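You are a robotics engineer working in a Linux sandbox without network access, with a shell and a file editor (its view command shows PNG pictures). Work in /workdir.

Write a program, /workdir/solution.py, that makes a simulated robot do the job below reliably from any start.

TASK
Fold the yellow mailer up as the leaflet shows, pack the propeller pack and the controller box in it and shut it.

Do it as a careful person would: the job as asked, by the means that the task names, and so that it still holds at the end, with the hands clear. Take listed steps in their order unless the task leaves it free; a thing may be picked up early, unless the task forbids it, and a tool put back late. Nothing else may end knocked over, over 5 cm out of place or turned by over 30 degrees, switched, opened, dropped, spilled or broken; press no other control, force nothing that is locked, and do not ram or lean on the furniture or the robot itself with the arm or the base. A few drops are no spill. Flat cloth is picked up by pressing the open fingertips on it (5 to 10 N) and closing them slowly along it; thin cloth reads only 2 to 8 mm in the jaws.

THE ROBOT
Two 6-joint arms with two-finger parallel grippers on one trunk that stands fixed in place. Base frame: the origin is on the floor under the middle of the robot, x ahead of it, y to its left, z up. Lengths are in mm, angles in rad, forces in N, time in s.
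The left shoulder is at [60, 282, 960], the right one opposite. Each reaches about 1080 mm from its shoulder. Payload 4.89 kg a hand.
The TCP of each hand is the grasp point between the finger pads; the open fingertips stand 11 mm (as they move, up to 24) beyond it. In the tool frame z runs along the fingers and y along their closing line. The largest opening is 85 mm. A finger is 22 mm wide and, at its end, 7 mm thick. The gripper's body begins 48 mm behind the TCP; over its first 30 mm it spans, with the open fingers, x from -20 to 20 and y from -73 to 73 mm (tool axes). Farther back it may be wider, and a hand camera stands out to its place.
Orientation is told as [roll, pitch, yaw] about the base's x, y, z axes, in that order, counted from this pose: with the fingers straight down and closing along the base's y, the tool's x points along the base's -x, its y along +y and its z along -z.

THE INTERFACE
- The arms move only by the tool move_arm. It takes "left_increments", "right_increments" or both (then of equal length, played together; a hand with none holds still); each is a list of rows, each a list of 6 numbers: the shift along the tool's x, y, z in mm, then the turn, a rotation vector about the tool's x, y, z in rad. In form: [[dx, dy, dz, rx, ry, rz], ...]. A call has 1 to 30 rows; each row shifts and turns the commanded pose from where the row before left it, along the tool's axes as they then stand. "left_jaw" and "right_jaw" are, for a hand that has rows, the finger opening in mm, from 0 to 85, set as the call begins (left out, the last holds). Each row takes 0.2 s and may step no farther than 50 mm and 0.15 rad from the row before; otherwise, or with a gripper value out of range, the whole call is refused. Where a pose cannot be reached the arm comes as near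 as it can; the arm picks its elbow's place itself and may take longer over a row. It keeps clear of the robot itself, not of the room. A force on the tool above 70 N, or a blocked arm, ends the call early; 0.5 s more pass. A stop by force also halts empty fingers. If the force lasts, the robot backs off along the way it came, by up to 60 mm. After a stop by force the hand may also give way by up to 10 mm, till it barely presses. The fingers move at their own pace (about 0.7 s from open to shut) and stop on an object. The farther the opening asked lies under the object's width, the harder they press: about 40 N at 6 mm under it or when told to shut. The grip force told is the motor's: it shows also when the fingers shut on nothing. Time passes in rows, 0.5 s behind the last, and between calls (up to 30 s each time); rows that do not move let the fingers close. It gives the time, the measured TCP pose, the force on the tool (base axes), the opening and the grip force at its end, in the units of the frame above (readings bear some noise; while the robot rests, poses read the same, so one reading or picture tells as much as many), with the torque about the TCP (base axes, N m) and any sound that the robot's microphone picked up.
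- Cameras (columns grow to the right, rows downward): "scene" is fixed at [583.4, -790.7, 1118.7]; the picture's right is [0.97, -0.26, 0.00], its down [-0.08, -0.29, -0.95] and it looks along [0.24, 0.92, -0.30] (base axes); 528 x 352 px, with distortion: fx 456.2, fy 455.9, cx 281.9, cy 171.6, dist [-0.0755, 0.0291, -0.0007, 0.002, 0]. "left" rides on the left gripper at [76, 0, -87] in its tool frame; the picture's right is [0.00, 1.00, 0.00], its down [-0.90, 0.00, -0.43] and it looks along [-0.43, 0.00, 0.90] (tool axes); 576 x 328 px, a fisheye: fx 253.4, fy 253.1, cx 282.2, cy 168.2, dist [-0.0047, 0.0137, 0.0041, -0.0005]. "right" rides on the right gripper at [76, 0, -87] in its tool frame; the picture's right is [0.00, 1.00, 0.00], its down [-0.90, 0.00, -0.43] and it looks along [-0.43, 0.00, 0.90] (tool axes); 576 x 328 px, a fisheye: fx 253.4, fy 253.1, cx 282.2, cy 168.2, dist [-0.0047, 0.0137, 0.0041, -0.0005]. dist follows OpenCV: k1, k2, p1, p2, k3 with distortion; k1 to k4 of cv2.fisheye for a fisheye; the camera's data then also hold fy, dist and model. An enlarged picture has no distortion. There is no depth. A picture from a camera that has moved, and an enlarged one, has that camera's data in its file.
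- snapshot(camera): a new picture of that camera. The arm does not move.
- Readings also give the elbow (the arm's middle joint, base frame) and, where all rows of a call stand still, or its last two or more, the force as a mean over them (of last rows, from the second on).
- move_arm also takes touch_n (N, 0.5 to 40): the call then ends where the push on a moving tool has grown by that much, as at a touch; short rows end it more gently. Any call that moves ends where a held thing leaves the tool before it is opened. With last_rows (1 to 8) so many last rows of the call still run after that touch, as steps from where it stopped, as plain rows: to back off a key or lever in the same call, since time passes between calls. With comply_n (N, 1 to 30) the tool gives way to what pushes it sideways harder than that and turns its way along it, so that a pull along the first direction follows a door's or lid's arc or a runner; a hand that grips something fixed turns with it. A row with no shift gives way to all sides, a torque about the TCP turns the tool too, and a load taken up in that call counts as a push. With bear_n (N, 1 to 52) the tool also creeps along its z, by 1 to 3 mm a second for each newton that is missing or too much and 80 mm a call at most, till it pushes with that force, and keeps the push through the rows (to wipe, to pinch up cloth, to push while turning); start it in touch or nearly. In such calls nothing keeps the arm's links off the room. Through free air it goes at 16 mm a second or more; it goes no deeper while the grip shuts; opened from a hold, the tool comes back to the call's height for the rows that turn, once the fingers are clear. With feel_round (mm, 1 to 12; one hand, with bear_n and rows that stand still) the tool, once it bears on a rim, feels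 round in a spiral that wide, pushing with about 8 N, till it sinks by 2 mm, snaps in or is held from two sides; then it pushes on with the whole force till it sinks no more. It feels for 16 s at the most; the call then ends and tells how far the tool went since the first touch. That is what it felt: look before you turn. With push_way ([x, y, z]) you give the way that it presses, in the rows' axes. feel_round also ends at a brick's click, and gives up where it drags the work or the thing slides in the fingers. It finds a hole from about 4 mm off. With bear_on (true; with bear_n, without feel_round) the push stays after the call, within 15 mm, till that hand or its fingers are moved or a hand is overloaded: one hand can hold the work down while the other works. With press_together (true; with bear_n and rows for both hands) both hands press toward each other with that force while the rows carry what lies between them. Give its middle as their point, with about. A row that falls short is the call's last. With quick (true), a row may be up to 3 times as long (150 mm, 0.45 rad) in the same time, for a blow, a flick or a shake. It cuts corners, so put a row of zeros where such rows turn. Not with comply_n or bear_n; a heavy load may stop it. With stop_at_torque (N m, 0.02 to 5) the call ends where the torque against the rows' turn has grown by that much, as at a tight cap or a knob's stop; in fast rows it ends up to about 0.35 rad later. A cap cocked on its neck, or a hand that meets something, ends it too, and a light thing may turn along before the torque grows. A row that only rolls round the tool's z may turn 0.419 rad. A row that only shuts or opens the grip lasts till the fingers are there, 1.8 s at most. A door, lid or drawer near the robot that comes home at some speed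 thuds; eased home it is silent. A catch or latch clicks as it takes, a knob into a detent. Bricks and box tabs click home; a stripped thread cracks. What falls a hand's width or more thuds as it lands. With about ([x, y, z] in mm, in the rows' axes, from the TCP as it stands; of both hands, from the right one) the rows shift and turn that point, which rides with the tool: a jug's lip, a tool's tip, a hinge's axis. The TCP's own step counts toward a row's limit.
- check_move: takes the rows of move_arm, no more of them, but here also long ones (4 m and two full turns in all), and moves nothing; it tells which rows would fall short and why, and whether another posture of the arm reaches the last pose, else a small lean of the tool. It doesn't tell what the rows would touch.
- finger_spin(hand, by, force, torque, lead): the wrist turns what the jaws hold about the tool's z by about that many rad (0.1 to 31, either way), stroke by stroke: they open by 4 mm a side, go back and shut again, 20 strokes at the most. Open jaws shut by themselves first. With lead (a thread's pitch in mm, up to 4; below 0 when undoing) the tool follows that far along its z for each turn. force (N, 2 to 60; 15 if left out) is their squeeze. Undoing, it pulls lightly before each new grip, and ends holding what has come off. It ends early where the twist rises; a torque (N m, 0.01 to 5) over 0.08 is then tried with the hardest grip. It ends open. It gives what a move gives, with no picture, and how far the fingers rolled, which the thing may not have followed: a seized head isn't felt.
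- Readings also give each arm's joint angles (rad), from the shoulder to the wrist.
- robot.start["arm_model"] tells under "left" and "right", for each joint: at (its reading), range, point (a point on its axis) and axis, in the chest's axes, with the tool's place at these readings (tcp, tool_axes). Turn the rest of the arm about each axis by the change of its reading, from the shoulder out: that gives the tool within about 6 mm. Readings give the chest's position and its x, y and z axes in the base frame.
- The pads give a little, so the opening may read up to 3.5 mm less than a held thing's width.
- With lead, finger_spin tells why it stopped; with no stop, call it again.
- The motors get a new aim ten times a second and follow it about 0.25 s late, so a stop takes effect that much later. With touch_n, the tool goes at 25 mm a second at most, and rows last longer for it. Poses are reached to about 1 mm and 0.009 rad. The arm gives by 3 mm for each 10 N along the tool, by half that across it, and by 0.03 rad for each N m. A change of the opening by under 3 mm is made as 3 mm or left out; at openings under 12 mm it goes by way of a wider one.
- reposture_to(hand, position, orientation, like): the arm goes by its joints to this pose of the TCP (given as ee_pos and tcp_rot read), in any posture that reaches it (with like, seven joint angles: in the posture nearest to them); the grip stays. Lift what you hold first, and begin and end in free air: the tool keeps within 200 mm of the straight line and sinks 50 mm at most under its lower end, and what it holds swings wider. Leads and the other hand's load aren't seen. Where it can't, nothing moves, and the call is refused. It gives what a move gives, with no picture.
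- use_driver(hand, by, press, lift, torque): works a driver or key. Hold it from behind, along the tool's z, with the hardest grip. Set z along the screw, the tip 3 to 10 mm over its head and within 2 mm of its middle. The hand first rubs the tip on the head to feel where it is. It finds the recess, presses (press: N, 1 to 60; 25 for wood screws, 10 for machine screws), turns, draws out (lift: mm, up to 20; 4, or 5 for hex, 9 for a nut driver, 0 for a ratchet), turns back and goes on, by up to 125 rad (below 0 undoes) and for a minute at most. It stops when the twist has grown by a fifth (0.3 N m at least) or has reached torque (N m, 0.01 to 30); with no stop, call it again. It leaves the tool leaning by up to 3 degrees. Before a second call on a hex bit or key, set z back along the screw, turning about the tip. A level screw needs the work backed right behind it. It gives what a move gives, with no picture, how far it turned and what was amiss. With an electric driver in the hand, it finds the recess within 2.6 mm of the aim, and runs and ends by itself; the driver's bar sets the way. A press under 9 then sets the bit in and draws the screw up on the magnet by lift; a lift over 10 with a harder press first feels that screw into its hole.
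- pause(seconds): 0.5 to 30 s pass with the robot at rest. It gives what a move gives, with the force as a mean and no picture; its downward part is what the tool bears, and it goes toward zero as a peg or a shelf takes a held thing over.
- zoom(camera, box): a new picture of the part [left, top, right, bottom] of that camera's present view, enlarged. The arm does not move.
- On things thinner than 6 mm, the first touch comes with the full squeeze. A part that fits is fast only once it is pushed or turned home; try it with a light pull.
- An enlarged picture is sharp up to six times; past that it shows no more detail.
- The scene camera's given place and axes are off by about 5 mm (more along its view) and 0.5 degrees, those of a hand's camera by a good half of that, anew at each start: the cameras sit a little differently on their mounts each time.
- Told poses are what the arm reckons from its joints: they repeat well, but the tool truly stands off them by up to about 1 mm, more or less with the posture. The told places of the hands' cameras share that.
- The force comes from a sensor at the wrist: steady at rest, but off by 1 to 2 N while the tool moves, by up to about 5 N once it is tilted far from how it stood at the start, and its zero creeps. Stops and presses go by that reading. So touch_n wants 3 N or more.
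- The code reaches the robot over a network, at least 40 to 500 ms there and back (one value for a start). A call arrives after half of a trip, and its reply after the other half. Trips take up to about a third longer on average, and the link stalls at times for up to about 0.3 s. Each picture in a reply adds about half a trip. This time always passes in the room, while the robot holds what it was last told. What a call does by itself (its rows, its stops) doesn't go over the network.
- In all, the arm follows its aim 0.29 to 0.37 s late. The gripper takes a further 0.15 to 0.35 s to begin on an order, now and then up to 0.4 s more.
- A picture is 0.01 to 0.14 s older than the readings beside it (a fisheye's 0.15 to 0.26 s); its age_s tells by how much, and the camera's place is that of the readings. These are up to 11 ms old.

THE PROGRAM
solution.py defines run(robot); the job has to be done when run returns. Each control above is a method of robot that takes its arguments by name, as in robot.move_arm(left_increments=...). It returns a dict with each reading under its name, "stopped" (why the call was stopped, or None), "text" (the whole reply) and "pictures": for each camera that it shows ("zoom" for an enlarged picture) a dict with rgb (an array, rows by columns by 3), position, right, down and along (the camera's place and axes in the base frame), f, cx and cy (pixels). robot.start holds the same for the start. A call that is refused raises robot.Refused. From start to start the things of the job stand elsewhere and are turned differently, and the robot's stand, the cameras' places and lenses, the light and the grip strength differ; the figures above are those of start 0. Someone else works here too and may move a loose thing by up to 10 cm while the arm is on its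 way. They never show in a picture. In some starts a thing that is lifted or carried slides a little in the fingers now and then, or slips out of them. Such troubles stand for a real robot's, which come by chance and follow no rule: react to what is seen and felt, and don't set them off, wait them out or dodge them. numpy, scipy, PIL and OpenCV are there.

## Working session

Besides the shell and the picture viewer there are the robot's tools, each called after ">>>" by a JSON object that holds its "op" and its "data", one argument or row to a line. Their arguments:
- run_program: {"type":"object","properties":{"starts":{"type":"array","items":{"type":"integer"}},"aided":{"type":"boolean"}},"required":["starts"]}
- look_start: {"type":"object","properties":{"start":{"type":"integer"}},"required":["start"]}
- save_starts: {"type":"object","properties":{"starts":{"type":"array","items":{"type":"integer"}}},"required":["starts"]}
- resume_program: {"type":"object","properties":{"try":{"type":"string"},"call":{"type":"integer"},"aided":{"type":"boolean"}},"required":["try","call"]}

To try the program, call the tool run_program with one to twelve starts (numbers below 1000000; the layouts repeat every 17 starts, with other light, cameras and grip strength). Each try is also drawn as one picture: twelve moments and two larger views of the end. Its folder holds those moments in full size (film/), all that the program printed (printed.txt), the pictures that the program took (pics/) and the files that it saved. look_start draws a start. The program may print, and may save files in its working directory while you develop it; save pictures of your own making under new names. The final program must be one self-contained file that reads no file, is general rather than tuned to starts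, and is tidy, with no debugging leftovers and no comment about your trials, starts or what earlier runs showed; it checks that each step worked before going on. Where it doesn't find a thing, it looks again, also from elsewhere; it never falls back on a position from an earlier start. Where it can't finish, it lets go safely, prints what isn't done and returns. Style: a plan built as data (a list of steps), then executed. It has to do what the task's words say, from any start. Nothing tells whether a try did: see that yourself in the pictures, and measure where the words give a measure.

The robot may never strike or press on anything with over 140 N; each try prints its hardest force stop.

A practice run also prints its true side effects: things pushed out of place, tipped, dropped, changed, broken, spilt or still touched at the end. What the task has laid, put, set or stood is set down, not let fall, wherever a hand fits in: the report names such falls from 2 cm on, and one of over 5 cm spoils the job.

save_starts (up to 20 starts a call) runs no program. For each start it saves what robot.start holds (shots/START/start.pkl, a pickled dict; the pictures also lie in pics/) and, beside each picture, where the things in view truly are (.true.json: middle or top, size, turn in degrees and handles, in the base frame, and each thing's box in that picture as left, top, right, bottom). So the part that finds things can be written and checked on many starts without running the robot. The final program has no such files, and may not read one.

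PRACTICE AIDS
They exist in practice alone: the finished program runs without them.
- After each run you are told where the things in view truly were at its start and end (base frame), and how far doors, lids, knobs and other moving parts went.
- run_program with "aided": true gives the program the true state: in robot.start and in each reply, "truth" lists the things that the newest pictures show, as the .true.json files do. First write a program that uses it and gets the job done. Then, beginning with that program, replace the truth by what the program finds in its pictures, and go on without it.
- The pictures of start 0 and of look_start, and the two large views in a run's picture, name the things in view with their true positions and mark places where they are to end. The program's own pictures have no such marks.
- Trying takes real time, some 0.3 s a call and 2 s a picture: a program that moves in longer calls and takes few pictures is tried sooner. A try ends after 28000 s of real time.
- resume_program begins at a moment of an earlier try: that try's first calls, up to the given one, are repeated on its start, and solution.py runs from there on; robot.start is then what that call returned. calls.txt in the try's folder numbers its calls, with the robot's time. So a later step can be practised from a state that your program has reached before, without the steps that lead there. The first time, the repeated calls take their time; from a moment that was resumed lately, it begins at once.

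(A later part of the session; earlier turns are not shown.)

>>> {"op": "run_program", "data": {
  "starts": [318,319,320,321,322,4001,5003,60007,70009,123457,654321,999983]
}}

```text
start 318: the program ran to its end; ended at 881 s after 349 calls; force stops 0; side effects: none; picture: runs/076_start318/film.png
truly, at the start (base frame, mm): yellow mailer middle [800.0, 27.0, 752.0], turned 33.0 degrees; propeller pack middle [970.0, 287.0, 758.0], turned -109.0 degrees; yellow mailer inside top [798.0, 30.0, 753.0], turned 33.0 degrees; controller box middle [910.0, -300.0, 759.0], turned -51.0 degrees; yellow mailer tuck flap middle [670.0, 230.0, 752.0], turned to 0.0 degrees (shut 90.0, open 0.0); yellow mailer lid middle [712.0, 165.0, 752.0], turned to 0.0 degrees (shut 90.0, open 0.0); yellow mailer left lid wing middle [627.0, 111.0, 752.0], turned to -0.0 degrees (shut 90.0, open 0.0); yellow mailer right lid wing middle [796.0, 219.0, 752.0], turned to -0.0 degrees (shut 90.0, open 0.0); yellow mailer back wall middle [755.0, 97.0, 752.0], turned to -0.1 degrees (shut 90.0, open 0.0); yellow mailer left back ear middle [666.0, 37.0, 752.0], turned to -0.0 degrees (shut 90.0, open 0.0); yellow mailer left inner wall middle [641.0, -75.0, 752.0], turned to -0.0 degrees (shut 90.0, open 0.0); yellow mailer right back ear middle [847.0, 153.0, 752.0], turned to -0.0 degrees (shut 90.0, open 0.0); yellow mailer left wall top middle [670.0, -57.0, 752.0], turned to -0.0 degrees (shut 90.0, open 0.0); yellow mailer left outer wall middle [699.0, -38.0, 752.0], turned to -0.0 degrees (shut 90.0, open 0.0); yellow mailer left front ear middle [754.0, -100.0, 752.0], turned to -0.0 degrees (shut 90.0, open 0.0)
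truly, at the end (base frame, mm): yellow mailer middle [737.0, -12.0, 751.0], turned -92.0 degrees; propeller pack middle [733.0, -11.0, 779.0], turned 87.0 degrees; yellow mailer inside top [741.0, -13.0, 753.0], turned -92.0 degrees; controller box middle [744.0, -14.0, 762.0], turned -2.0 degrees; yellow mailer right wall top middle [734.0, -98.0, 814.0], turned to 90.9 degrees (shut 90.0, open 0.0); yellow mailer right lid wing middle [736.0, -89.0, 789.0], turned to 90.3 degrees (shut 90.0, open 0.0); yellow mailer right outer wall middle [734.0, -101.0, 783.0], turned to 89.6 degrees (shut 90.0, open 0.0); yellow mailer right inner wall middle [734.0, -94.0, 784.0], turned to 88.5 degrees (shut 90.0, open 0.0); yellow mailer lid middle [737.0, -12.0, 812.0], turned to 91.5 degrees (shut 90.0, open 0.0); yellow mailer front wall middle [685.0, -10.0, 783.0], turned to 89.2 degrees (shut 90.0, open 0.0); yellow mailer tuck flap middle [688.0, -10.0, 782.0], turned to 88.1 degrees (shut 90.0, open 0.0); yellow mailer left wall top middle [741.0, 73.0, 814.0], turned to 90.4 degrees (shut 90.0, open 0.0)
truly, parts that move: yellow mailer tuck flap turns from 90 (shut) to 0 (open) degrees: 0 at the start, 0 to 155.6 on the way, 88.1 at the end; yellow mailer lid turns from 90 (shut) to 0 (open) degrees: 0 at the start, -48.4 to 91.5 on the way, 91.5 at the end; yellow mailer left lid wing turns from 90 (shut) to 0 (open) degrees: -0 at the start, -0 to 156.7 on the way, 89.1 at the end; yellow mailer right lid wing turns from 90 (shut) to 0 (open) degrees: -0 at the start, -0 to 161.6 on the way, 90.3 at the end; yellow mailer back wall turns from 90 (shut) to 0 (open) degrees: -0.1 at the start, -0.3 to 155.2 on the way, 91.2 at the end; yellow mailer left back ear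 turns from 90 (shut) to 0 (open) degrees: -0 at the start, -59.2 to 157.9 on the way, 89.5 at the end; yellow mailer left inner wall turns from 90 (shut) to 0 (open) degrees: -0 at the start, -0 to 102.3 on the way, 88.9 at the end; yellow mailer right back ear turns from 90 (shut) to 0 (open) degrees: -0 at the start, -59.2 to 153.2 on the way, 89.5 at the end
The mailer is packed and shut.

start 319: the program ran to its end; ended at 879 s after 329 calls; force stops 0; side effects: none; picture: runs/076_start319/film.png
truly, at the start (base frame, mm): yellow mailer middle [755.0, 24.0, 752.0], turned -87.0 degrees; propeller pack middle [701.0, 290.0, 758.0], turned -156.0 degrees; yellow mailer inside top [759.0, 24.0, 753.0], turned -87.0 degrees; controller box middle [881.0, -240.0, 759.0], turned 103.0 degrees; yellow mailer left front ear middle [668.0, 127.0, 752.0], turned to -0.0 degrees (shut 90.0, open 0.0); yellow mailer left inner wall middle [745.0, 212.0, 752.0], turned to -0.0 degrees (shut 90.0, open 0.0); red plug middle [651.0, -503.0, 757.0], turned 0.0 degrees; yellow mailer right inner wall middle [766.0, -165.0, 752.0], turned to -0.0 degrees (shut 90.0, open 0.0); yellow mailer left wall top middle [747.0, 178.0, 752.0], turned to -0.0 degrees (shut 90.0, open 0.0); yellow mailer left outer wall middle [749.0, 144.0, 752.0], turned to 0.0 degrees (shut 90.0, open 0.0); yellow mailer right front ear middle [680.0, -88.0, 752.0], turned to -0.0 degrees (shut 90.0, open 0.0); yellow mailer right wall top middle [764.0, -131.0, 752.0], turned to -0.0 degrees (shut 90.0, open 0.0); yellow plug middle [714.0, -510.0, 756.0], turned 0.0 degrees; yellow mailer right outer wall middle [762.0, -96.0, 752.0], turned to 0.0 degrees (shut 90.0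, open 0.0); yellow mailer front wall middle [673.0, 19.0, 752.0], turned to -0.0 degrees (shut 90.0, open 0.0); yellow mailer left back ear middle [831.0, 136.0, 752.0], turned to -0.0 degrees (shut 90.0, open 0.0)
truly, at the end (base frame, mm): yellow mailer middle [688.0, -12.0, 751.0], turned -90.0 degrees; propeller pack middle [683.0, -12.0, 779.0], turned 89.0 degrees; yellow mailer inside top [692.0, -12.0, 753.0], turned -90.0 degrees; controller box middle [695.0, -12.0, 762.0], turned -180.0 degrees; yellow mailer right wall top middle [687.0, -97.0, 814.0], turned to 91.1 degrees (shut 90.0, open 0.0); yellow mailer right lid wing middle [689.0, -89.0, 789.0], turned to 89.9 degrees (shut 90.0, open 0.0); yellow mailer right outer wall middle [687.0, -101.0, 783.0], turned to 89.6 degrees (shut 90.0, open 0.0); yellow mailer right inner wall middle [687.0, -94.0, 784.0], turned to 88.2 degrees (shut 90.0, open 0.0); yellow mailer lid middle [688.0, -12.0, 812.0], turned to 91.4 degrees (shut 90.0, open 0.0); yellow mailer left wall top middle [688.0, 73.0, 814.0], turned to 92.5 degrees (shut 90.0, open 0.0); yellow mailer front wall middle [636.0, -12.0, 783.0], turned to 89.2 degrees (shut 90.0, open 0.0); yellow mailer tuck flap middle [639.0, -12.0, 782.0], turned to 88.1 degrees (shut 90.0, open 0.0)
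truly, parts that move: yellow mailer left front ear turns from 90 (shut) to 0 (open) degrees: -0 at the start, -25.2 to 161.6 on the way, 89.4 at the end; yellow mailer left inner wall turns from 90 (shut) to 0 (open) degrees: -0 at the start, -0 to 109.4 on the way, 86.9 at the end; yellow mailer right inner wall turns from 90 (shut) to 0 (open) degrees: -0 at the start, -0 to 110.3 on the way, 88.2 at the end; yellow mailer left wall top turns from 90 (shut) to 0 (open) degrees: -0 at the start, -0 to 99.5 on the way, 92.5 at the end; yellow mailer left outer wall turns from 90 (shut) to 0 (open) degrees: 0 at the start, 0 to 90.4 on the way, 89.6 at the end; yellow mailer right front ear turns from 90 (shut) to 0 (open) degrees: -0 at the start, -25.2 to 166.7 on the way, 89.4 at the end; yellow mailer right wall top turns from 90 (shut) to 0 (open) degrees: -0 at the start, -0 to 99.3 on the way, 91.1 at the end; yellow mailer right outer wall turns from 90 (shut) to 0 (open) degrees: 0 at the start, 0 to 90.4 on the way, 89.6 at the end
The mailer is packed and shut.

start 320: the program ran to its end; ended at 861 s after 337 calls; force stops 0; side effects: none; picture: runs/076_start320/film.png
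truly, at the start (base frame, mm): yellow mailer middle [767.0, -112.0, 752.0], turned -44.0 degrees; propeller pack middle [804.0, 217.0, 758.0], turned 44.0 degrees; yellow mailer inside top [769.0, -109.0, 753.0], turned -44.0 degrees; controller box middle [769.0, -357.0, 759.0], turned -15.0 degrees; yellow mailer left inner wall middle [630.0, 19.0, 752.0], turned to -0.0 degrees (shut 90.0, open 0.0); yellow mailer left wall top middle [655.0, -5.0, 752.0], turned to -0.0 degrees (shut 90.0, open 0.0); yellow mailer left back ear middle [745.0, 22.0, 752.0], turned to -0.0 degrees (shut 90.0, open 0.0); yellow mailer left outer wall middle [680.0, -29.0, 752.0], turned to 0.0 degrees (shut 90.0, open 0.0); yellow mailer left lid wing middle [808.0, 76.0, 752.0], turned to -0.0 degrees (shut 90.0, open 0.0); yellow mailer left front ear middle [633.0, -96.0, 752.0], turned to -0.0 degrees (shut 90.0, open 0.0); yellow mailer back wall middle [824.0, -52.0, 752.0], turned to 0.0 degrees (shut 90.0, open 0.0); yellow mailer lid middle [880.0, 7.0, 752.0], turned to -0.0 degrees (shut 90.0, open 0.0); yellow mailer front wall middle [709.0, -171.0, 752.0], turned to -0.0 degrees (shut 90.0, open 0.0); yellow mailer tuck flap middle [934.0, 63.0, 751.0], turned to 0.0 degrees (shut 90.0, open 0.0); yellow mailer right front ear middle [788.0, -245.0, 752.0], turned to -0.0 degrees (shut 90.0, open 0.0)
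truly, at the end (base frame, mm): yellow mailer middle [683.0, -14.0, 751.0], turned -93.0 degrees; propeller pack middle [677.0, -12.0, 779.0], turned -94.0 degrees; yellow mailer inside top [687.0, -14.0, 753.0], turned -93.0 degrees; controller box middle [689.0, -16.0, 762.0], turned -3.0 degrees; yellow mailer right wall top middle [678.0, -99.0, 814.0], turned to 92.0 degrees (shut 90.0, open 0.0); yellow mailer right lid wing middle [680.0, -91.0, 790.0], turned to 89.7 degrees (shut 90.0, open 0.0); yellow mailer right outer wall middle [678.0, -102.0, 783.0], turned to 89.6 degrees (shut 90.0, open 0.0); yellow mailer right inner wall middle [678.0, -95.0, 784.0], turned to 87.4 degrees (shut 90.0, open 0.0); yellow mailer lid middle [683.0, -14.0, 813.0], turned to 91.0 degrees (shut 90.0, open 0.0); yellow mailer front wall middle [631.0, -11.0, 783.0], turned to 89.3 degrees (shut 90.0, open 0.0); yellow mailer tuck flap middle [634.0, -11.0, 783.0], turned to 88.6 degrees (shut 90.0, open 0.0); yellow mailer left wall top middle [688.0, 71.0, 814.0], turned to 92.1 degrees (shut 90.0, open 0.0)
truly, parts that move: yellow mailer left inner wall turns from 90 (shut) to 0 (open) degrees: -0 at the start, -0 to 99.6 on the way, 87.3 at the end; yellow mailer left wall top turns from 90 (shut) to 0 (open) degrees: -0 at the start, -0 to 99.4 on the way, 92.1 at the end; yellow mailer left back ear turns from 90 (shut) to 0 (open) degrees: -0 at the start, -62 to 161 on the way, 89.5 at the end; yellow mailer left outer wall turns from 90 (shut) to 0 (open) degrees: 0 at the start, 0 to 90.4 on the way, 89.6 at the end; yellow mailer left lid wing turns from 90 (shut) to 0 (open) degrees: -0 at the start, -0 to 160.6 on the way, 89.2 at the end; yellow mailer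 left front ear turns from 90 (shut) to 0 (open) degrees: -0 at the start, -25.5 to 165 on the way, 89.4 at the end; yellow mailer back wall turns from 90 (shut) to 0 (open) degrees: 0 at the start, -0.2 to 156 on the way, 91.1 at the end; yellow mailer lid turns from 90 (shut) to 0 (open) degrees: -0 at the start, -49 to 91.5 on the way, 91 at the end
The mailer is packed and shut.

start 321: the program ran to its end; ended at 925 s after 337 calls; force stops 0; side effects: none; picture: runs/076_start321/film.png
truly, at the start (base frame, mm): yellow mailer middle [746.0, -50.0, 751.0], turned -58.0 degrees; propeller pack middle [743.0, 241.0, 758.0], turned 136.0 degrees; yellow mailer inside top [749.0, -48.0, 753.0], turned -58.0 degrees; controller box middle [863.0, -329.0, 759.0], turned -129.0 degrees; yellow mailer left inner wall middle [646.0, 111.0, 751.0], turned to -0.0 degrees (shut 90.0, open 0.0); yellow mailer left wall top middle [664.0, 82.0, 751.0], turned to -0.0 degrees (shut 90.0, open 0.0); yellow mailer left back ear middle [759.0, 84.0, 751.0], turned to 0.0 degrees (shut 90.0, open 0.0); yellow mailer left outer wall middle [683.0, 52.0, 751.0], turned to -0.0 degrees (shut 90.0, open 0.0); yellow mailer left lid wing middle [833.0, 122.0, 751.0], turned to 0.0 degrees (shut 90.0, open 0.0); yellow mailer right front ear middle [733.0, -184.0, 751.0], turned to -0.0 degrees (shut 90.0, open 0.0); yellow mailer left front ear middle [620.0, -1.0, 751.0], turned to -0.0 degrees (shut 90.0, open 0.0); yellow mailer right inner wall middle [845.0, -211.0, 751.0], turned to -0.0 degrees (shut 90.0, open 0.0); yellow mailer right wall top middle [827.0, -182.0, 751.0], turned to -0.0 degrees (shut 90.0, open 0.0); yellow mailer front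 wall middle [676.0, -94.0, 751.0], turned to 0.0 degrees (shut 90.0, open 0.0); yellow mailer right outer wall middle [809.0, -152.0, 751.0], turned to -0.0 degrees (shut 90.0, open 0.0); red plug middle [652.0, -552.0, 757.0], turned 0.0 degrees
truly, at the end (base frame, mm): yellow mailer middle [677.0, -10.0, 751.0], turned -91.0 degrees; propeller pack middle [672.0, -7.0, 779.0], turned 88.0 degrees; yellow mailer inside top [681.0, -10.0, 753.0], turned -91.0 degrees; controller box middle [683.0, -10.0, 762.0], turned 179.0 degrees; yellow mailer right wall top middle [675.0, -95.0, 814.0], turned to 93.0 degrees (shut 90.0, open 0.0); yellow mailer right lid wing middle [677.0, -87.0, 789.0], turned to 90.5 degrees (shut 90.0, open 0.0); yellow mailer right outer wall middle [675.0, -98.0, 783.0], turned to 89.6 degrees (shut 90.0, open 0.0); yellow mailer right inner wall middle [675.0, -91.0, 783.0], turned to 86.3 degrees (shut 90.0, open 0.0); yellow mailer lid middle [677.0, -10.0, 812.0], turned to 91.4 degrees (shut 90.0, open 0.0); yellow mailer left wall top middle [679.0, 75.0, 814.0], turned to 93.3 degrees (shut 90.0, open 0.0); yellow mailer front wall middle [625.0, -9.0, 783.0], turned to 89.3 degrees (shut 90.0, open 0.0); yellow mailer tuck flap middle [628.0, -9.0, 782.0], turned to 88.6 degrees (shut 90.0, open 0.0)
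truly, parts that move: yellow mailer left inner wall turns from 90 (shut) to 0 (open) degrees: -0 at the start, -0 to 99.1 on the way, 86 at the end; yellow mailer left wall top turns from 90 (shut) to 0 (open) degrees: -0 at the start, -0 to 99.4 on the way, 93.3 at the end; yellow mailer left back ear turns from 90 (shut) to 0 (open) degrees: 0 at the start, -60.3 to 152.4 on the way, 89.5 at the end; yellow mailer left outer wall turns from 90 (shut) to 0 (open) degrees: -0 at the start, -0 to 90.4 on the way, 89.6 at the end; yellow mailer left lid wing turns from 90 (shut) to 0 (open) degrees: 0 at the start, 0 to 158.4 on the way, 89 at the end; yellow mailer right front ear turns from 90 (shut) to 0 (open) degrees: -0 at the start, -24.9 to 160 on the way, 89.4 at the end; yellow mailer left front ear turns from 90 (shut) to 0 (open) degrees: -0 at the start, -24.9 to 164.2 on the way, 89.4 at the end; yellow mailer right inner wall turns from 90 (shut) to 0 (open) degrees: -0 at the start, -0 to 109.7 on the way, 86.3 at the end
The mailer is packed and shut.

start 322: the program ran to its end; ended at 793 s after 319 calls; force stops 0; side effects: none; picture: runs/076_start322/film.png
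truly, at the start (base frame, mm): yellow mailer middle [751.0, 65.0, 752.0], turned -72.0 degrees; propeller pack middle [899.0, 332.0, 758.0], turned -142.0 degrees; yellow mailer inside top [755.0, 66.0, 753.0], turned -72.0 degrees; controller box middle [888.0, -271.0, 759.0], turned -124.0 degrees; red plug middle [651.0, -453.0, 757.0], turned 0.0 degrees; yellow plug middle [714.0, -460.0, 756.0], turned 0.0 degrees; yellow mailer right inner wall middle [809.0, -115.0, 752.0], turned to -0.0 degrees (shut 90.0, open 0.0); yellow mailer right front ear middle [707.0, -63.0, 752.0], turned to -0.0 degrees (shut 90.0, open 0.0); yellow mailer right wall top middle [799.0, -82.0, 752.0], turned to -0.0 degrees (shut 90.0, open 0.0); yellow mailer right outer wall middle [788.0, -49.0, 752.0], turned to 0.0 degrees (shut 90.0, open 0.0); yellow mailer front wall middle [673.0, 39.0, 752.0], turned to -0.0 degrees (shut 90.0, open 0.0); yellow mailer right back ear middle [862.0, -12.0, 752.0], turned to -0.0 degrees (shut 90.0, open 0.0)
truly, at the end (base frame, mm): yellow mailer middle [681.0, -17.0, 751.0], turned -93.0 degrees; propeller pack middle [676.0, -16.0, 779.0], turned 87.0 degrees; yellow mailer inside top [685.0, -17.0, 753.0], turned -93.0 degrees; controller box middle [685.0, -17.0, 762.0], turned 178.0 degrees; yellow mailer right wall top middle [677.0, -102.0, 814.0], turned to 92.9 degrees (shut 90.0, open 0.0); yellow mailer right lid wing middle [678.0, -93.0, 789.0], turned to 90.1 degrees (shut 90.0, open 0.0); yellow mailer right outer wall middle [676.0, -105.0, 783.0], turned to 89.6 degrees (shut 90.0, open 0.0); yellow mailer right inner wall middle [677.0, -98.0, 784.0], turned to 86.4 degrees (shut 90.0, open 0.0); yellow mailer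 lid middle [681.0, -17.0, 812.0], turned to 91.5 degrees (shut 90.0, open 0.0); yellow mailer front wall middle [629.0, -14.0, 783.0], turned to 89.2 degrees (shut 90.0, open 0.0); yellow mailer tuck flap middle [632.0, -14.0, 782.0], turned to 88.1 degrees (shut 90.0, open 0.0); yellow mailer left wall top middle [685.0, 69.0, 814.0], turned to 93.3 degrees (shut 90.0, open 0.0)
truly, parts that move: yellow mailer right inner wall turns from 90 (shut) to 0 (open) degrees: -0 at the start, -0 to 109.6 on the way, 86.4 at the end; yellow mailer right front ear turns from 90 (shut) to 0 (open) degrees: -0 at the start, -26 to 164 on the way, 89.4 at the end; yellow mailer right wall top turns from 90 (shut) to 0 (open) degrees: -0 at the start, -0 to 99.5 on the way, 92.9 at the end; yellow mailer right outer wall turns from 90 (shut) to 0 (open) degrees: 0 at the start, 0 to 90.4 on the way, 89.6 at the end; yellow mailer front wall turns from 90 (shut) to 0 (open) degrees: -0 at the start, -2.6 to 145.8 on the way, 89.2 at the end; yellow mailer right back ear turns from 90 (shut) to 0 (open) degrees: -0 at the start, -59 to 153 on the way, 89.5 at the end; yellow mailer left inner wall turns from 90 (shut) to 0 (open) degrees: -0 at the start, -0 to 103.4 on the way, 86 at the end; yellow mailer left wall top turns from 90 (shut) to 0 (open) degrees: -0 at the start, -0 to 99.4 on the way, 93.3 at the end
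The mailer is packed and shut.

start 4001: the program ran to its end; ended at 882 s after 350 calls; force stops 0; side effects: none; picture: runs/076_start4001/film.png
truly, at the start (base frame, mm): yellow mailer middle [828.0, 77.0, 752.0], turned 33.0 degrees; propeller pack middle [877.0, 488.0, 758.0], turned -85.0 degrees; yellow mailer inside top [826.0, 80.0, 753.0], turned 33.0 degrees; controller box middle [870.0, -183.0, 759.0], turned 52.0 degrees; yellow mailer left inner wall middle [670.0, -26.0, 752.0], turned to -0.0 degrees (shut 90.0, open 0.0); yellow mailer tuck flap middle [696.0, 280.0, 751.0], turned to 0.0 degrees (shut 90.0, open 0.0); yellow mailer left wall top middle [699.0, -8.0, 752.0], turned to -0.0 degrees (shut 90.0, open 0.0); yellow mailer left outer wall middle [728.0, 11.0, 752.0], turned to 0.0 degrees (shut 90.0, open 0.0); yellow mailer left front ear middle [783.0, -50.0, 752.0], turned to -0.0 degrees (shut 90.0, open 0.0); yellow mailer lid middle [738.0, 215.0, 752.0], turned to -0.0 degrees (shut 90.0, open 0.0); yellow mailer left back ear middle [694.0, 86.0, 752.0], turned to -0.0 degrees (shut 90.0, open 0.0); yellow mailer left lid wing middle [655.0, 160.0, 752.0], turned to -0.0 degrees (shut 90.0, open 0.0); yellow mailer right lid wing middle [822.0, 269.0, 752.0], turned to -0.0 degrees (shut 90.0, open 0.0); red plug middle [701.0, -403.0, 757.0], turned 0.0 degrees
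truly, at the end (base frame, mm): yellow mailer middle [734.0, -6.0, 751.0], turned -89.0 degrees; propeller pack middle [730.0, -3.0, 779.0], turned 91.0 degrees; yellow mailer inside top [738.0, -6.0, 753.0], turned -89.0 degrees; controller box middle [736.0, -8.0, 762.0], turned 2.0 degrees; yellow mailer right wall top middle [736.0, -92.0, 814.0], turned to 92.2 degrees (shut 90.0, open 0.0); yellow mailer right lid wing middle [737.0, -82.0, 789.0], turned to 92.5 degrees (shut 90.0, open 0.0); yellow mailer right outer wall middle [736.0, -95.0, 783.0], turned to 89.6 degrees (shut 90.0, open 0.0); yellow mailer right inner wall middle [736.0, -88.0, 784.0], turned to 87.1 degrees (shut 90.0, open 0.0); yellow mailer lid middle [734.0, -6.0, 812.0], turned to 91.5 degrees (shut 90.0, open 0.0); yellow mailer left wall top middle [732.0, 79.0, 814.0], turned to 93.2 degrees (shut 90.0, open 0.0); yellow mailer front wall middle [682.0, -7.0, 783.0], turned to 89.2 degrees (shut 90.0, open 0.0); yellow mailer tuck flap middle [685.0, -7.0, 782.0], turned to 88.1 degrees (shut 90.0, open 0.0)
truly, parts that move: yellow mailer left inner wall turns from 90 (shut) to 0 (open) degrees: -0 at the start, -0 to 99.5 on the way, 86.1 at the end; yellow mailer tuck flap turns from 90 (shut) to 0 (open) degrees: 0 at the start, -0.2 to 155 on the way, 88.1 at the end; yellow mailer left wall top turns from 90 (shut) to 0 (open) degrees: -0 at the start, -0 to 99.6 on the way, 93.2 at the end; yellow mailer left outer wall turns from 90 (shut) to 0 (open) degrees: 0 at the start, 0 to 90.4 on the way, 89.6 at the end; yellow mailer left front ear turns from 90 (shut) to 0 (open) degrees: -0 at the start, -23.6 to 155.5 on the way, 89.4 at the end; yellow mailer lid turns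 from 90 (shut) to 0 (open) degrees: -0 at the start, -44.9 to 91.5 on the way, 91.5 at the end; yellow mailer left back ear turns from 90 (shut) to 0 (open) degrees: -0 at the start, -55.3 to 159.3 on the way, 89.5 at the end; yellow mailer left lid wing turns from 90 (shut) to 0 (open) degrees: -0 at the start, -0 to 161.9 on the way, 89.4 at the end
The mailer is packed and shut.

start 5003: the program ran to its end; ended at 852 s after 334 calls; force stops 0; side effects: none; picture: runs/076_start5003/film.png
truly, at the start (base frame, mm): yellow mailer middle [747.0, -32.0, 751.0], turned -101.0 degrees; propeller pack middle [825.0, 321.0, 758.0], turned 44.0 degrees; yellow mailer inside top [751.0, -33.0, 753.0], turned -101.0 degrees; controller box middle [760.0, -347.0, 759.0], turned -101.0 degrees; yellow mailer right inner wall middle [709.0, -217.0, 751.0], turned to -0.0 degrees (shut 90.0, open 0.0); yellow mailer right wall top middle [716.0, -184.0, 751.0], turned to -0.0 degrees (shut 90.0, open 0.0); yellow mailer right outer wall middle [723.0, -150.0, 751.0], turned to -0.0 degrees (shut 90.0, open 0.0); yellow mailer right front ear middle [645.0, -122.0, 751.0], turned to -0.0 degrees (shut 90.0, open 0.0); yellow mailer right back ear middle [805.0, -154.0, 751.0], turned to 0.0 degrees (shut 90.0, open 0.0); red plug middle [652.0, -502.0, 757.0], turned 0.0 degrees; yellow plug middle [715.0, -510.0, 756.0], turned 0.0 degrees; yellow mailer right lid wing middle [888.0, -163.0, 751.0], turned to 0.0 degrees (shut 90.0, open 0.0); yellow mailer left inner wall middle [784.0, 153.0, 751.0], turned to -0.0 degrees (shut 90.0, open 0.0); yellow mailer left front ear middle [688.0, 89.0, 751.0], turned to -0.0 degrees (shut 90.0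, open 0.0); yellow mailer left wall top middle [777.0, 120.0, 751.0], turned to -0.0 degrees (shut 90.0, open 0.0); yellow mailer front wall middle [666.0, -16.0, 751.0], turned to 0.0 degrees (shut 90.0, open 0.0)
truly, at the end (base frame, mm): yellow mailer middle [675.0, -6.0, 751.0], turned -86.0 degrees; propeller pack middle [671.0, -4.0, 779.0], turned -87.0 degrees; yellow mailer inside top [679.0, -6.0, 753.0], turned -86.0 degrees; controller box middle [678.0, -8.0, 762.0], turned -176.0 degrees; yellow mailer right wall top middle [681.0, -91.0, 814.0], turned to 92.7 degrees (shut 90.0, open 0.0); yellow mailer right lid wing middle [682.0, -82.0, 789.0], turned to 91.7 degrees (shut 90.0, open 0.0); yellow mailer right outer wall middle [681.0, -94.0, 783.0], turned to 89.6 degrees (shut 90.0, open 0.0); yellow mailer right inner wall middle [681.0, -87.0, 784.0], turned to 86.7 degrees (shut 90.0, open 0.0); yellow mailer lid middle [676.0, -6.0, 812.0], turned to 91.5 degrees (shut 90.0, open 0.0); yellow mailer left wall top middle [670.0, 79.0, 814.0], turned to 92.6 degrees (shut 90.0, open 0.0); yellow mailer front wall middle [624.0, -9.0, 783.0], turned to 89.2 degrees (shut 90.0, open 0.0); yellow mailer tuck flap middle [627.0, -9.0, 782.0], turned to 88.1 degrees (shut 90.0, open 0.0)
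truly, parts that move: yellow mailer right inner wall turns from 90 (shut) to 0 (open) degrees: -0 at the start, -0 to 109.6 on the way, 86.7 at the end; yellow mailer right wall top turns from 90 (shut) to 0 (open) degrees: -0 at the start, -0 to 98.1 on the way, 92.7 at the end; yellow mailer right outer wall turns from 90 (shut) to 0 (open) degrees: -0 at the start, -0 to 90.4 on the way, 89.6 at the end; yellow mailer right front ear turns from 90 (shut) to 0 (open) degrees: -0 at the start, -24.6 to 163.9 on the way, 89.4 at the end; yellow mailer right back ear turns from 90 (shut) to 0 (open) degrees: 0 at the start, -61.6 to 149.9 on the way, 89.5 at the end; yellow mailer right lid wing turns from 90 (shut) to 0 (open) degrees: 0 at the start, 0 to 161.2 on the way, 91.7 at the end; yellow mailer left inner wall turns from 90 (shut) to 0 (open) degrees: -0 at the start, -0 to 99 on the way, 86.8 at the end; yellow mailer left front ear turns from 90 (shut) to 0 (open) degrees: -0 at the start, -24.6 to 154.3 on the way, 89.4 at the end
The mailer is packed and shut.

start 60007: the program ran to its end; ended at 878 s after 339 calls; force stops 0; side effects: none; picture: runs/076_start60007/film.png
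truly, at the start (base frame, mm): yellow mailer middle [767.0, -111.0, 752.0], turned -44.0 degrees; propeller pack middle [804.0, 217.0, 758.0], turned 44.0 degrees; yellow mailer inside top [769.0, -108.0, 753.0], turned -44.0 degrees; controller box middle [769.0, -357.0, 759.0], turned -15.0 degrees; yellow mailer left inner wall middle [630.0, 19.0, 752.0], turned to -0.0 degrees (shut 90.0, open 0.0); yellow mailer left wall top middle [655.0, -4.0, 752.0], turned to -0.0 degrees (shut 90.0, open 0.0); yellow mailer left outer wall middle [680.0, -28.0, 752.0], turned to 0.0 degrees (shut 90.0, open 0.0); yellow mailer left back ear middle [745.0, 22.0, 752.0], turned to -0.0 degrees (shut 90.0, open 0.0); yellow mailer left front ear middle [633.0, -96.0, 752.0], turned to -0.0 degrees (shut 90.0, open 0.0); yellow mailer left lid wing middle [808.0, 77.0, 752.0], turned to -0.0 degrees (shut 90.0, open 0.0); yellow mailer front wall middle [709.0, -171.0, 752.0], turned to -0.0 degrees (shut 90.0, open 0.0); red plug middle [652.0, -502.0, 757.0], turned 0.0 degrees; yellow mailer back wall middle [824.0, -51.0, 752.0], turned to 0.0 degrees (shut 90.0, open 0.0); yellow mailer right front ear middle [788.0, -245.0, 752.0], turned to -0.0 degrees (shut 90.0, open 0.0); yellow plug middle [715.0, -510.0, 756.0], turned 0.0 degrees
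truly, at the end (base frame, mm): yellow mailer middle [672.0, -11.0, 751.0], turned -90.0 degrees; propeller pack middle [665.0, -11.0, 779.0], turned -91.0 degrees; yellow mailer inside top [676.0, -11.0, 753.0], turned -90.0 degrees; controller box middle [675.0, -13.0, 762.0], turned 1.0 degrees; yellow mailer right wall top middle [672.0, -96.0, 814.0], turned to 92.0 degrees (shut 90.0, open 0.0); yellow mailer right lid wing middle [673.0, -86.0, 789.0], turned to 94.2 degrees (shut 90.0, open 0.0); yellow mailer right outer wall middle [672.0, -99.0, 783.0], turned to 89.6 degrees (shut 90.0, open 0.0); yellow mailer right inner wall middle [672.0, -92.0, 784.0], turned to 87.4 degrees (shut 90.0, open 0.0); yellow mailer lid middle [672.0, -11.0, 812.0], turned to 91.5 degrees (shut 90.0, open 0.0); yellow mailer left wall top middle [672.0, 74.0, 814.0], turned to 93.6 degrees (shut 90.0, open 0.0); yellow mailer front wall middle [620.0, -11.0, 783.0], turned to 89.2 degrees (shut 90.0, open 0.0); yellow mailer tuck flap middle [623.0, -11.0, 782.0], turned to 88.1 degrees (shut 90.0, open 0.0)
truly, parts that move: yellow mailer left inner wall turns from 90 (shut) to 0 (open) degrees: -0 at the start, -0 to 99.4 on the way, 85.7 at the end; yellow mailer left wall top turns from 90 (shut) to 0 (open) degrees: -0 at the start, -0 to 99.1 on the way, 93.6 at the end; yellow mailer left outer wall turns from 90 (shut) to 0 (open) degrees: 0 at the start, 0 to 90.4 on the way, 89.6 at the end; yellow mailer left back ear turns from 90 (shut) to 0 (open) degrees: -0 at the start, -68.9 to 156.8 on the way, 89.5 at the end; yellow mailer left front ear turns from 90 (shut) to 0 (open) degrees: -0 at the start, -22.8 to 163.5 on the way, 89.4 at the end; yellow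 mailer left lid wing turns from 90 (shut) to 0 (open) degrees: -0 at the start, -0 to 158.5 on the way, 89 at the end; yellow mailer front wall turns from 90 (shut) to 0 (open) degrees: -0 at the start, -2.6 to 144.6 on the way, 89.2 at the end; yellow mailer back wall turns from 90 (shut) to 0 (open) degrees: 0 at the start, -0.2 to 158.2 on the way, 91.2 at the end
The mailer is packed and shut.

start 70009: the program ran to its end; ended at 941 s after 340 calls; force stops 0; side effects: none; picture: runs/076_start70009/film.png
truly, at the start (base frame, mm): yellow mailer middle [789.0, 75.0, 752.0], turned -107.0 degrees; propeller pack middle [1000.0, 315.0, 758.0], turned 56.0 degrees; yellow mailer inside top [793.0, 73.0, 753.0], turned -107.0 degrees; controller box middle [814.0, -266.0, 759.0], turned -113.0 degrees; yellow mailer right inner wall middle [733.0, -106.0, 752.0], turned to -0.0 degrees (shut 90.0, open 0.0); yellow mailer right wall top middle [743.0, -73.0, 752.0], turned to -0.0 degrees (shut 90.0, open 0.0); red plug middle [701.0, -403.0, 757.0], turned 0.0 degrees; yellow mailer right front ear middle [679.0, -4.0, 752.0], turned to -0.0 degrees (shut 90.0, open 0.0); yellow mailer right outer wall middle [754.0, -40.0, 752.0], turned to 0.0 degrees (shut 90.0, open 0.0); yellow plug middle [764.0, -410.0, 756.0], turned 0.0 degrees; yellow mailer right back ear middle [835.0, -52.0, 752.0], turned to -0.0 degrees (shut 90.0, open 0.0)
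truly, at the end (base frame, mm): yellow mailer middle [737.0, -12.0, 751.0], turned -89.0 degrees; propeller pack middle [732.0, -10.0, 779.0], turned -90.0 degrees; yellow mailer inside top [741.0, -12.0, 753.0], turned -89.0 degrees; controller box middle [740.0, -13.0, 762.0], turned -178.0 degrees; yellow mailer right wall top middle [739.0, -97.0, 814.0], turned to 90.8 degrees (shut 90.0, open 0.0); yellow mailer right lid wing middle [740.0, -89.0, 789.0], turned to 90.6 degrees (shut 90.0, open 0.0); yellow mailer right outer wall middle [739.0, -101.0, 783.0], turned to 89.6 degrees (shut 90.0, open 0.0); yellow mailer right inner wall middle [739.0, -94.0, 784.0], turned to 88.5 degrees (shut 90.0, open 0.0); yellow mailer lid middle [737.0, -12.0, 812.0], turned to 91.4 degrees (shut 90.0, open 0.0); yellow mailer front wall middle [685.0, -14.0, 783.0], turned to 89.3 degrees (shut 90.0, open 0.0); yellow mailer tuck flap middle [688.0, -13.0, 782.0], turned to 88.2 degrees (shut 90.0, open 0.0); yellow mailer left wall top middle [735.0, 73.0, 815.0], turned to 88.4 degrees (shut 90.0, open 0.0)
truly, parts that move: yellow mailer right inner wall turns from 90 (shut) to 0 (open) degrees: -0 at the start, -0 to 109.5 on the way, 88.5 at the end; yellow mailer right wall top turns from 90 (shut) to 0 (open) degrees: -0 at the start, -0 to 98.1 on the way, 90.8 at the end; yellow mailer right front ear turns from 90 (shut) to 0 (open) degrees: -0 at the start, -21.5 to 164.4 on the way, 89.4 at the end; yellow mailer right outer wall turns from 90 (shut) to 0 (open) degrees: 0 at the start, 0 to 90.4 on the way, 89.6 at the end; yellow mailer right back ear turns from 90 (shut) to 0 (open) degrees: -0 at the start, -68.3 to 154.8 on the way, 89.5 at the end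; yellow mailer left inner wall turns from 90 (shut) to 0 (open) degrees: -0 at the start, -0 to 109.5 on the way, 90.9 at the end; yellow mailer left front ear turns from 90 (shut) to 0 (open) degrees: -0 at the start, -21.5 to 163.1 on the way, 89.4 at the end; yellow mailer left wall top turns from 90 (shut) to 0 (open) degrees: -0 at the start, -0 to 99.2 on the way, 88.4 at the end
The mailer is packed and shut.

start 123457: the program ran to its end; ended at 907 s after 342 calls; force stops 0; side effects: none; picture: runs/076_start123457/film.png
truly, at the start (base frame, mm): yellow mailer middle [789.0, 75.0, 752.0], turned -107.0 degrees; propeller pack middle [1000.0, 315.0, 758.0], turned 56.0 degrees; yellow mailer inside top [793.0, 73.0, 753.0], turned -107.0 degrees; controller box middle [814.0, -266.0, 759.0], turned -113.0 degrees; yellow mailer left front ear middle [743.0, 201.0, 752.0], turned to -0.0 degrees (shut 90.0, open 0.0); yellow mailer right inner wall middle [733.0, -106.0, 752.0], turned to -0.0 degrees (shut 90.0, open 0.0); yellow mailer front wall middle [710.0, 99.0, 752.0], turned to -0.0 degrees (shut 90.0, open 0.0); yellow mailer right wall top middle [743.0, -73.0, 752.0], turned to -0.0 degrees (shut 90.0, open 0.0); yellow mailer right front ear middle [679.0, -4.0, 752.0], turned to -0.0 degrees (shut 90.0, open 0.0); red plug middle [701.0, -403.0, 757.0], turned 0.0 degrees; yellow mailer right outer wall middle [754.0, -40.0, 752.0], turned to 0.0 degrees (shut 90.0, open 0.0); yellow mailer left outer wall middle [825.0, 189.0, 752.0], turned to 0.0 degrees (shut 90.0, open 0.0); yellow mailer left wall top middle [835.0, 222.0, 752.0], turned to -0.0 degrees (shut 90.0, open 0.0); yellow mailer left inner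 wall middle [845.0, 255.0, 752.0], turned to -0.0 degrees (shut 90.0, open 0.0); yellow plug middle [764.0, -410.0, 756.0], turned 0.0 degrees; yellow mailer right back ear middle [835.0, -52.0, 752.0], turned to -0.0 degrees (shut 90.0, open 0.0)
truly, at the end (base frame, mm): yellow mailer middle [733.0, -10.0, 751.0], turned -88.0 degrees; propeller pack middle [727.0, -7.0, 779.0], turned -87.0 degrees; yellow mailer inside top [737.0, -10.0, 753.0], turned -88.0 degrees; controller box middle [737.0, -9.0, 762.0], turned -176.0 degrees; yellow mailer right wall top middle [737.0, -95.0, 814.0], turned to 91.9 degrees (shut 90.0, open 0.0); yellow mailer right lid wing middle [738.0, -87.0, 789.0], turned to 90.2 degrees (shut 90.0, open 0.0); yellow mailer right outer wall middle [737.0, -98.0, 783.0], turned to 89.6 degrees (shut 90.0, open 0.0); yellow mailer right inner wall middle [736.0, -91.0, 784.0], turned to 87.5 degrees (shut 90.0, open 0.0); yellow mailer lid middle [733.0, -10.0, 812.0], turned to 91.5 degrees (shut 90.0, open 0.0); yellow mailer front wall middle [681.0, -12.0, 783.0], turned to 89.2 degrees (shut 90.0, open 0.0); yellow mailer tuck flap middle [684.0, -12.0, 782.0], turned to 88.1 degrees (shut 90.0, open 0.0); yellow mailer left wall top middle [729.0, 75.0, 814.0], turned to 91.8 degrees (shut 90.0, open 0.0)
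truly, parts that move: yellow mailer left front ear turns from 90 (shut) to 0 (open) degrees: -0 at the start, -20.9 to 162.1 on the way, 89.4 at the end; yellow mailer right inner wall turns from 90 (shut) to 0 (open) degrees: -0 at the start, -0 to 109.2 on the way, 87.5 at the end; yellow mailer front wall turns from 90 (shut) to 0 (open) degrees: -0 at the start, -2.6 to 143.9 on the way, 89.2 at the end; yellow mailer right wall top turns from 90 (shut) to 0 (open) degrees: -0 at the start, -0 to 99.4 on the way, 91.9 at the end; yellow mailer right front ear turns from 90 (shut) to 0 (open) degrees: -0 at the start, -20.9 to 161.7 on the way, 89.4 at the end; yellow mailer right outer wall turns from 90 (shut) to 0 (open) degrees: 0 at the start, 0 to 90.4 on the way, 89.6 at the end; yellow mailer left outer wall turns from 90 (shut) to 0 (open) degrees: 0 at the start, 0 to 90.4 on the way, 89.6 at the end; yellow mailer left wall top turns from 90 (shut) to 0 (open) degrees: -0 at the start, -0 to 99.4 on the way, 91.8 at the end
The mailer is packed and shut.

start 654321: the program ran to its end; ended at 799 s after 323 calls; force stops 0; side effects: none; picture: runs/076_start654321/film.png
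truly, at the start (base frame, mm): yellow mailer middle [721.0, 57.0, 751.0], turned -77.0 degrees; propeller pack middle [772.0, 348.0, 758.0], turned -11.0 degrees; yellow mailer inside top [725.0, 58.0, 753.0], turned -77.0 degrees; controller box middle [910.0, -124.0, 759.0], turned -168.0 degrees; yellow mailer left front ear middle [617.0, 143.0, 751.0], turned to -0.0 degrees (shut 90.0, open 0.0); yellow mailer left inner wall middle [678.0, 241.0, 751.0], turned to -0.0 degrees (shut 90.0, open 0.0); yellow mailer left wall top middle [686.0, 208.0, 751.0], turned to -0.0 degrees (shut 90.0, open 0.0); yellow mailer left outer wall middle [694.0, 174.0, 751.0], turned to -0.0 degrees (shut 90.0, open 0.0); yellow mailer front wall middle [640.0, 38.0, 751.0], turned to 0.0 degrees (shut 90.0, open 0.0); red plug middle [651.0, -403.0, 757.0], turned 0.0 degrees; yellow mailer left back ear middle [776.0, 180.0, 751.0], turned to 0.0 degrees (shut 90.0, open 0.0); yellow plug middle [714.0, -410.0, 756.0], turned 0.0 degrees; yellow mailer back wall middle [802.0, 76.0, 751.0], turned to -0.0 degrees (shut 90.0, open 0.0)
truly, at the end (base frame, mm): yellow mailer middle [685.0, -11.0, 751.0], turned -92.0 degrees; propeller pack middle [681.0, -10.0, 779.0], turned -92.0 degrees; yellow mailer inside top [689.0, -12.0, 753.0], turned -92.0 degrees; controller box middle [688.0, -12.0, 762.0], turned 179.0 degrees; yellow mailer right wall top middle [682.0, -97.0, 814.0], turned to 91.7 degrees (shut 90.0, open 0.0); yellow mailer right lid wing middle [684.0, -88.0, 789.0], turned to 90.2 degrees (shut 90.0, open 0.0); yellow mailer right outer wall middle [682.0, -100.0, 783.0], turned to 89.6 degrees (shut 90.0, open 0.0); yellow mailer right inner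 wall middle [682.0, -93.0, 784.0], turned to 87.6 degrees (shut 90.0, open 0.0); yellow mailer lid middle [685.0, -12.0, 812.0], turned to 91.5 degrees (shut 90.0, open 0.0); yellow mailer left wall top middle [687.0, 74.0, 814.0], turned to 91.7 degrees (shut 90.0, open 0.0); yellow mailer front wall middle [633.0, -10.0, 783.0], turned to 89.2 degrees (shut 90.0, open 0.0); yellow mailer tuck flap middle [636.0, -10.0, 782.0], turned to 88.1 degrees (shut 90.0, open 0.0)
truly, parts that move: yellow mailer left front ear turns from 90 (shut) to 0 (open) degrees: -0 at the start, -26.5 to 163.3 on the way, 89.4 at the end; yellow mailer left inner wall turns from 90 (shut) to 0 (open) degrees: -0 at the start, -0 to 109.4 on the way, 87.6 at the end; yellow mailer left wall top turns from 90 (shut) to 0 (open) degrees: -0 at the start, -0 to 99.4 on the way, 91.7 at the end; yellow mailer left outer wall turns from 90 (shut) to 0 (open) degrees: -0 at the start, -0 to 90.4 on the way, 89.6 at the end; yellow mailer front wall turns from 90 (shut) to 0 (open) degrees: 0 at the start, -2.5 to 145.9 on the way, 89.2 at the end; yellow mailer left back ear turns from 90 (shut) to 0 (open) degrees: 0 at the start, -60.7 to 157.4 on the way, 89.5 at the end; yellow mailer back wall turns from 90 (shut) to 0 (open) degrees: -0 at the start, -0.1 to 155.7 on the way, 91.2 at the end; yellow mailer right front ear turns from 90 (shut) to 0 (open) degrees: -0 at the start, -26.5 to 165.4 on the way, 89.4 at the end
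The mailer is packed and shut.

start 999983: the program ran to its end; ended at 845 s after 331 calls; force stops 0; side effects: none; picture: runs/076_start999983/film.png
truly, at the start (base frame, mm): yellow mailer middle [738.0, -71.0, 752.0], turned -106.0 degrees; propeller pack middle [775.0, 363.0, 758.0], turned 57.0 degrees; yellow mailer inside top [742.0, -72.0, 753.0], turned -106.0 degrees; controller box middle [945.0, -360.0, 759.0], turned -73.0 degrees; yellow mailer right inner wall middle [687.0, -253.0, 752.0], turned to -0.0 degrees (shut 90.0, open 0.0); red plug middle [652.0, -502.0, 757.0], turned 0.0 degrees; yellow mailer right wall top middle [696.0, -220.0, 752.0], turned to -0.0 degrees (shut 90.0, open 0.0); yellow plug middle [715.0, -510.0, 756.0], turned 0.0 degrees; yellow mailer right outer wall middle [705.0, -187.0, 752.0], turned to 0.0 degrees (shut 90.0, open 0.0); yellow mailer right front ear middle [630.0, -153.0, 752.0], turned to -0.0 degrees (shut 90.0, open 0.0); yellow mailer left front ear middle [688.0, 54.0, 752.0], turned to -0.0 degrees (shut 90.0, open 0.0); yellow mailer left inner wall middle [789.0, 110.0, 752.0], turned to -0.0 degrees (shut 90.0, open 0.0); yellow mailer left wall top middle [780.0, 78.0, 752.0], turned to -0.0 degrees (shut 90.0, open 0.0); yellow mailer right back ear middle [787.0, -197.0, 752.0], turned to -0.0 degrees (shut 90.0, open 0.0); yellow mailer left outer wall middle [770.0, 44.0, 752.0], turned to 0.0 degrees (shut 90.0, open 0.0); yellow mailer front wall middle [658.0, -49.0, 752.0], turned to -0.0 degrees (shut 90.0, open 0.0)
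truly, at the end (base frame, mm): yellow mailer middle [678.0, -8.0, 751.0], turned -88.0 degrees; propeller pack middle [673.0, -11.0, 779.0], turned -89.0 degrees; yellow mailer inside top [682.0, -8.0, 753.0], turned -88.0 degrees; controller box middle [683.0, -9.0, 762.0], turned 3.0 degrees; yellow mailer right wall top middle [680.0, -94.0, 814.0], turned to 93.1 degrees (shut 90.0, open 0.0); yellow mailer right lid wing middle [682.0, -86.0, 789.0], turned to 89.0 degrees (shut 90.0, open 0.0); yellow mailer right outer wall middle [681.0, -97.0, 783.0], turned to 89.6 degrees (shut 90.0, open 0.0); yellow mailer right inner wall middle [680.0, -90.0, 783.0], turned to 86.3 degrees (shut 90.0, open 0.0); yellow mailer lid middle [678.0, -8.0, 812.0], turned to 91.4 degrees (shut 90.0, open 0.0); yellow mailer left wall top middle [675.0, 77.0, 814.0], turned to 92.4 degrees (shut 90.0, open 0.0); yellow mailer front wall middle [626.0, -10.0, 783.0], turned to 89.2 degrees (shut 90.0, open 0.0); yellow mailer tuck flap middle [629.0, -10.0, 782.0], turned to 88.2 degrees (shut 90.0, open 0.0)
truly, parts that move: yellow mailer right inner wall turns from 90 (shut) to 0 (open) degrees: -0 at the start, -0 to 103.1 on the way, 86.3 at the end; yellow mailer right wall top turns from 90 (shut) to 0 (open) degrees: -0 at the start, -0 to 98.8 on the way, 93.1 at the end; yellow mailer right outer wall turns from 90 (shut) to 0 (open) degrees: 0 at the start, 0 to 90.4 on the way, 89.6 at the end; yellow mailer right front ear turns from 90 (shut) to 0 (open) degrees: -0 at the start, -23.9 to 161 on the way, 89.4 at the end; yellow mailer left front ear turns from 90 (shut) to 0 (open) degrees: -0 at the start, -23.9 to 159.6 on the way, 89.4 at the end; yellow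 mailer left inner wall turns from 90 (shut) to 0 (open) degrees: -0 at the start, -0 to 110.1 on the way, 87 at the end; yellow mailer left wall top turns from 90 (shut) to 0 (open) degrees: -0 at the start, -0 to 99.6 on the way, 92.4 at the end; yellow mailer right back ear turns from 90 (shut) to 0 (open) degrees: -0 at the start, -59.2 to 153.9 on the way, 89.5 at the end
The mailer is packed and shut.
```

```bash
cd /workdir; cmp solution.py clean_v8.py && echo same; grep -n "#" solution.py | cut -c1-170; grep -nE "truth|open\(|pickle|import" solution.py
```

```text
same
15:CARD = 3.0                          # the card's thickness
16:HAND = {-1: "left", 1: "right"}     # a side of the mailer and the hand that works there
18:STIFFNESS = 2.4                     # N for each mm that a hand is sent into something
92:ROOM = Frame(0, 0, -90)             # the axes of a mailer whose lid points away from the robot
95:# ---------------------------------------------------------------- the hands
201:# ---------------------------------------------------------------- the things
230:# In the mailer an item lies at its level, v and turn, and may take up its play more than its own length and width.
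234:LABEL = (-0.41, 0.16)       # across an item's top, in widths from its middle: a white label between coloured bands
269:# ---------------------------------------------------------------- the eyes
271:PLAN_X, PLAN_Y = np.arange(450, 1150, 2.0), np.arange(-560, 720, 2.0)     # the grid of a plan of the table
292:        # What is dark may be a hand that hides things, and the items may hide the mailer that they lie in.
421:            for name in doubted:    # of angles that look alike, the one nearest to the expected is taken
483:# ---------------------------------------------------------------- the job
485:MIDDLE = -10.0      # the y at which the mailer is folded: there both wrists have room at its sides
486:# Pairs of hand poses (tip and axes in ROOM) from which the table is searched.
499:        self.mounts = {side: np.zeros(6) for side in HAND}      # how each camera sits off its told place
500:        self.edge = self.bare = None                            # the table's near edge and a plan of its bare parts
501:        self.box, self.folds = None, {}                         # the mailer's frame and the angles of its creases
502:        self.items = {}                                         # the items' frames
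503:        self.holding = set()                                    # the hands that grip the mailer
504:        self.loads = {}                                         # for a hand that carries an item: it and the grasp
505:        self.attempt = 0                                        # how often the present step has failed
507:    # ------------------------------------------------------------ moving about
569:    # ------------------------------------------------------------ looking
604:        if expected.get("lid", 0) > 45:     # a lid that stands ajar shows only from the side
624:    # ------------------------------------------------------------ carrying the items
690:    # ------------------------------------------------------------ making ready
748:    # ------------------------------------------------------------ folding the tray
749:    # A crease keeps a little over half of its deepest bend, so each one is bent far past square.
760:            roll = np.interp(angle, (10, 45), (0.4, 0))     # lifts the knuckle over the wing
881:    # ------------------------------------------------------------ packing
949:    # ------------------------------------------------------------ shutting
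1023:        if start > halfway:     # the lid's crease is stiff at first, and the mailer has to be held against it
1029:        if start > -60:         # the flap is not behind the front wall yet
1039:        arms.go(-1, *map(behind, span(-100, -86, 0.8)))     # let up slowly, or the lid jumps open
1043:# ---------------------------------------------------------------- the plan
1045:# After a step's action, the hand named as its eye looks whether these folds lie in their ranges.
1065:PLAN = 2 * MAKING_READY + [         # the second round sees to whatever has been shifted in the first
1084:SLACK = 2           # a crease that has been worked again may stay so much more outside its range each time
6:from collections import namedtuple
8:import cv2
9:import numpy as np
10:from scipy import ndimage
11:from scipy.spatial.transform import Rotation
```

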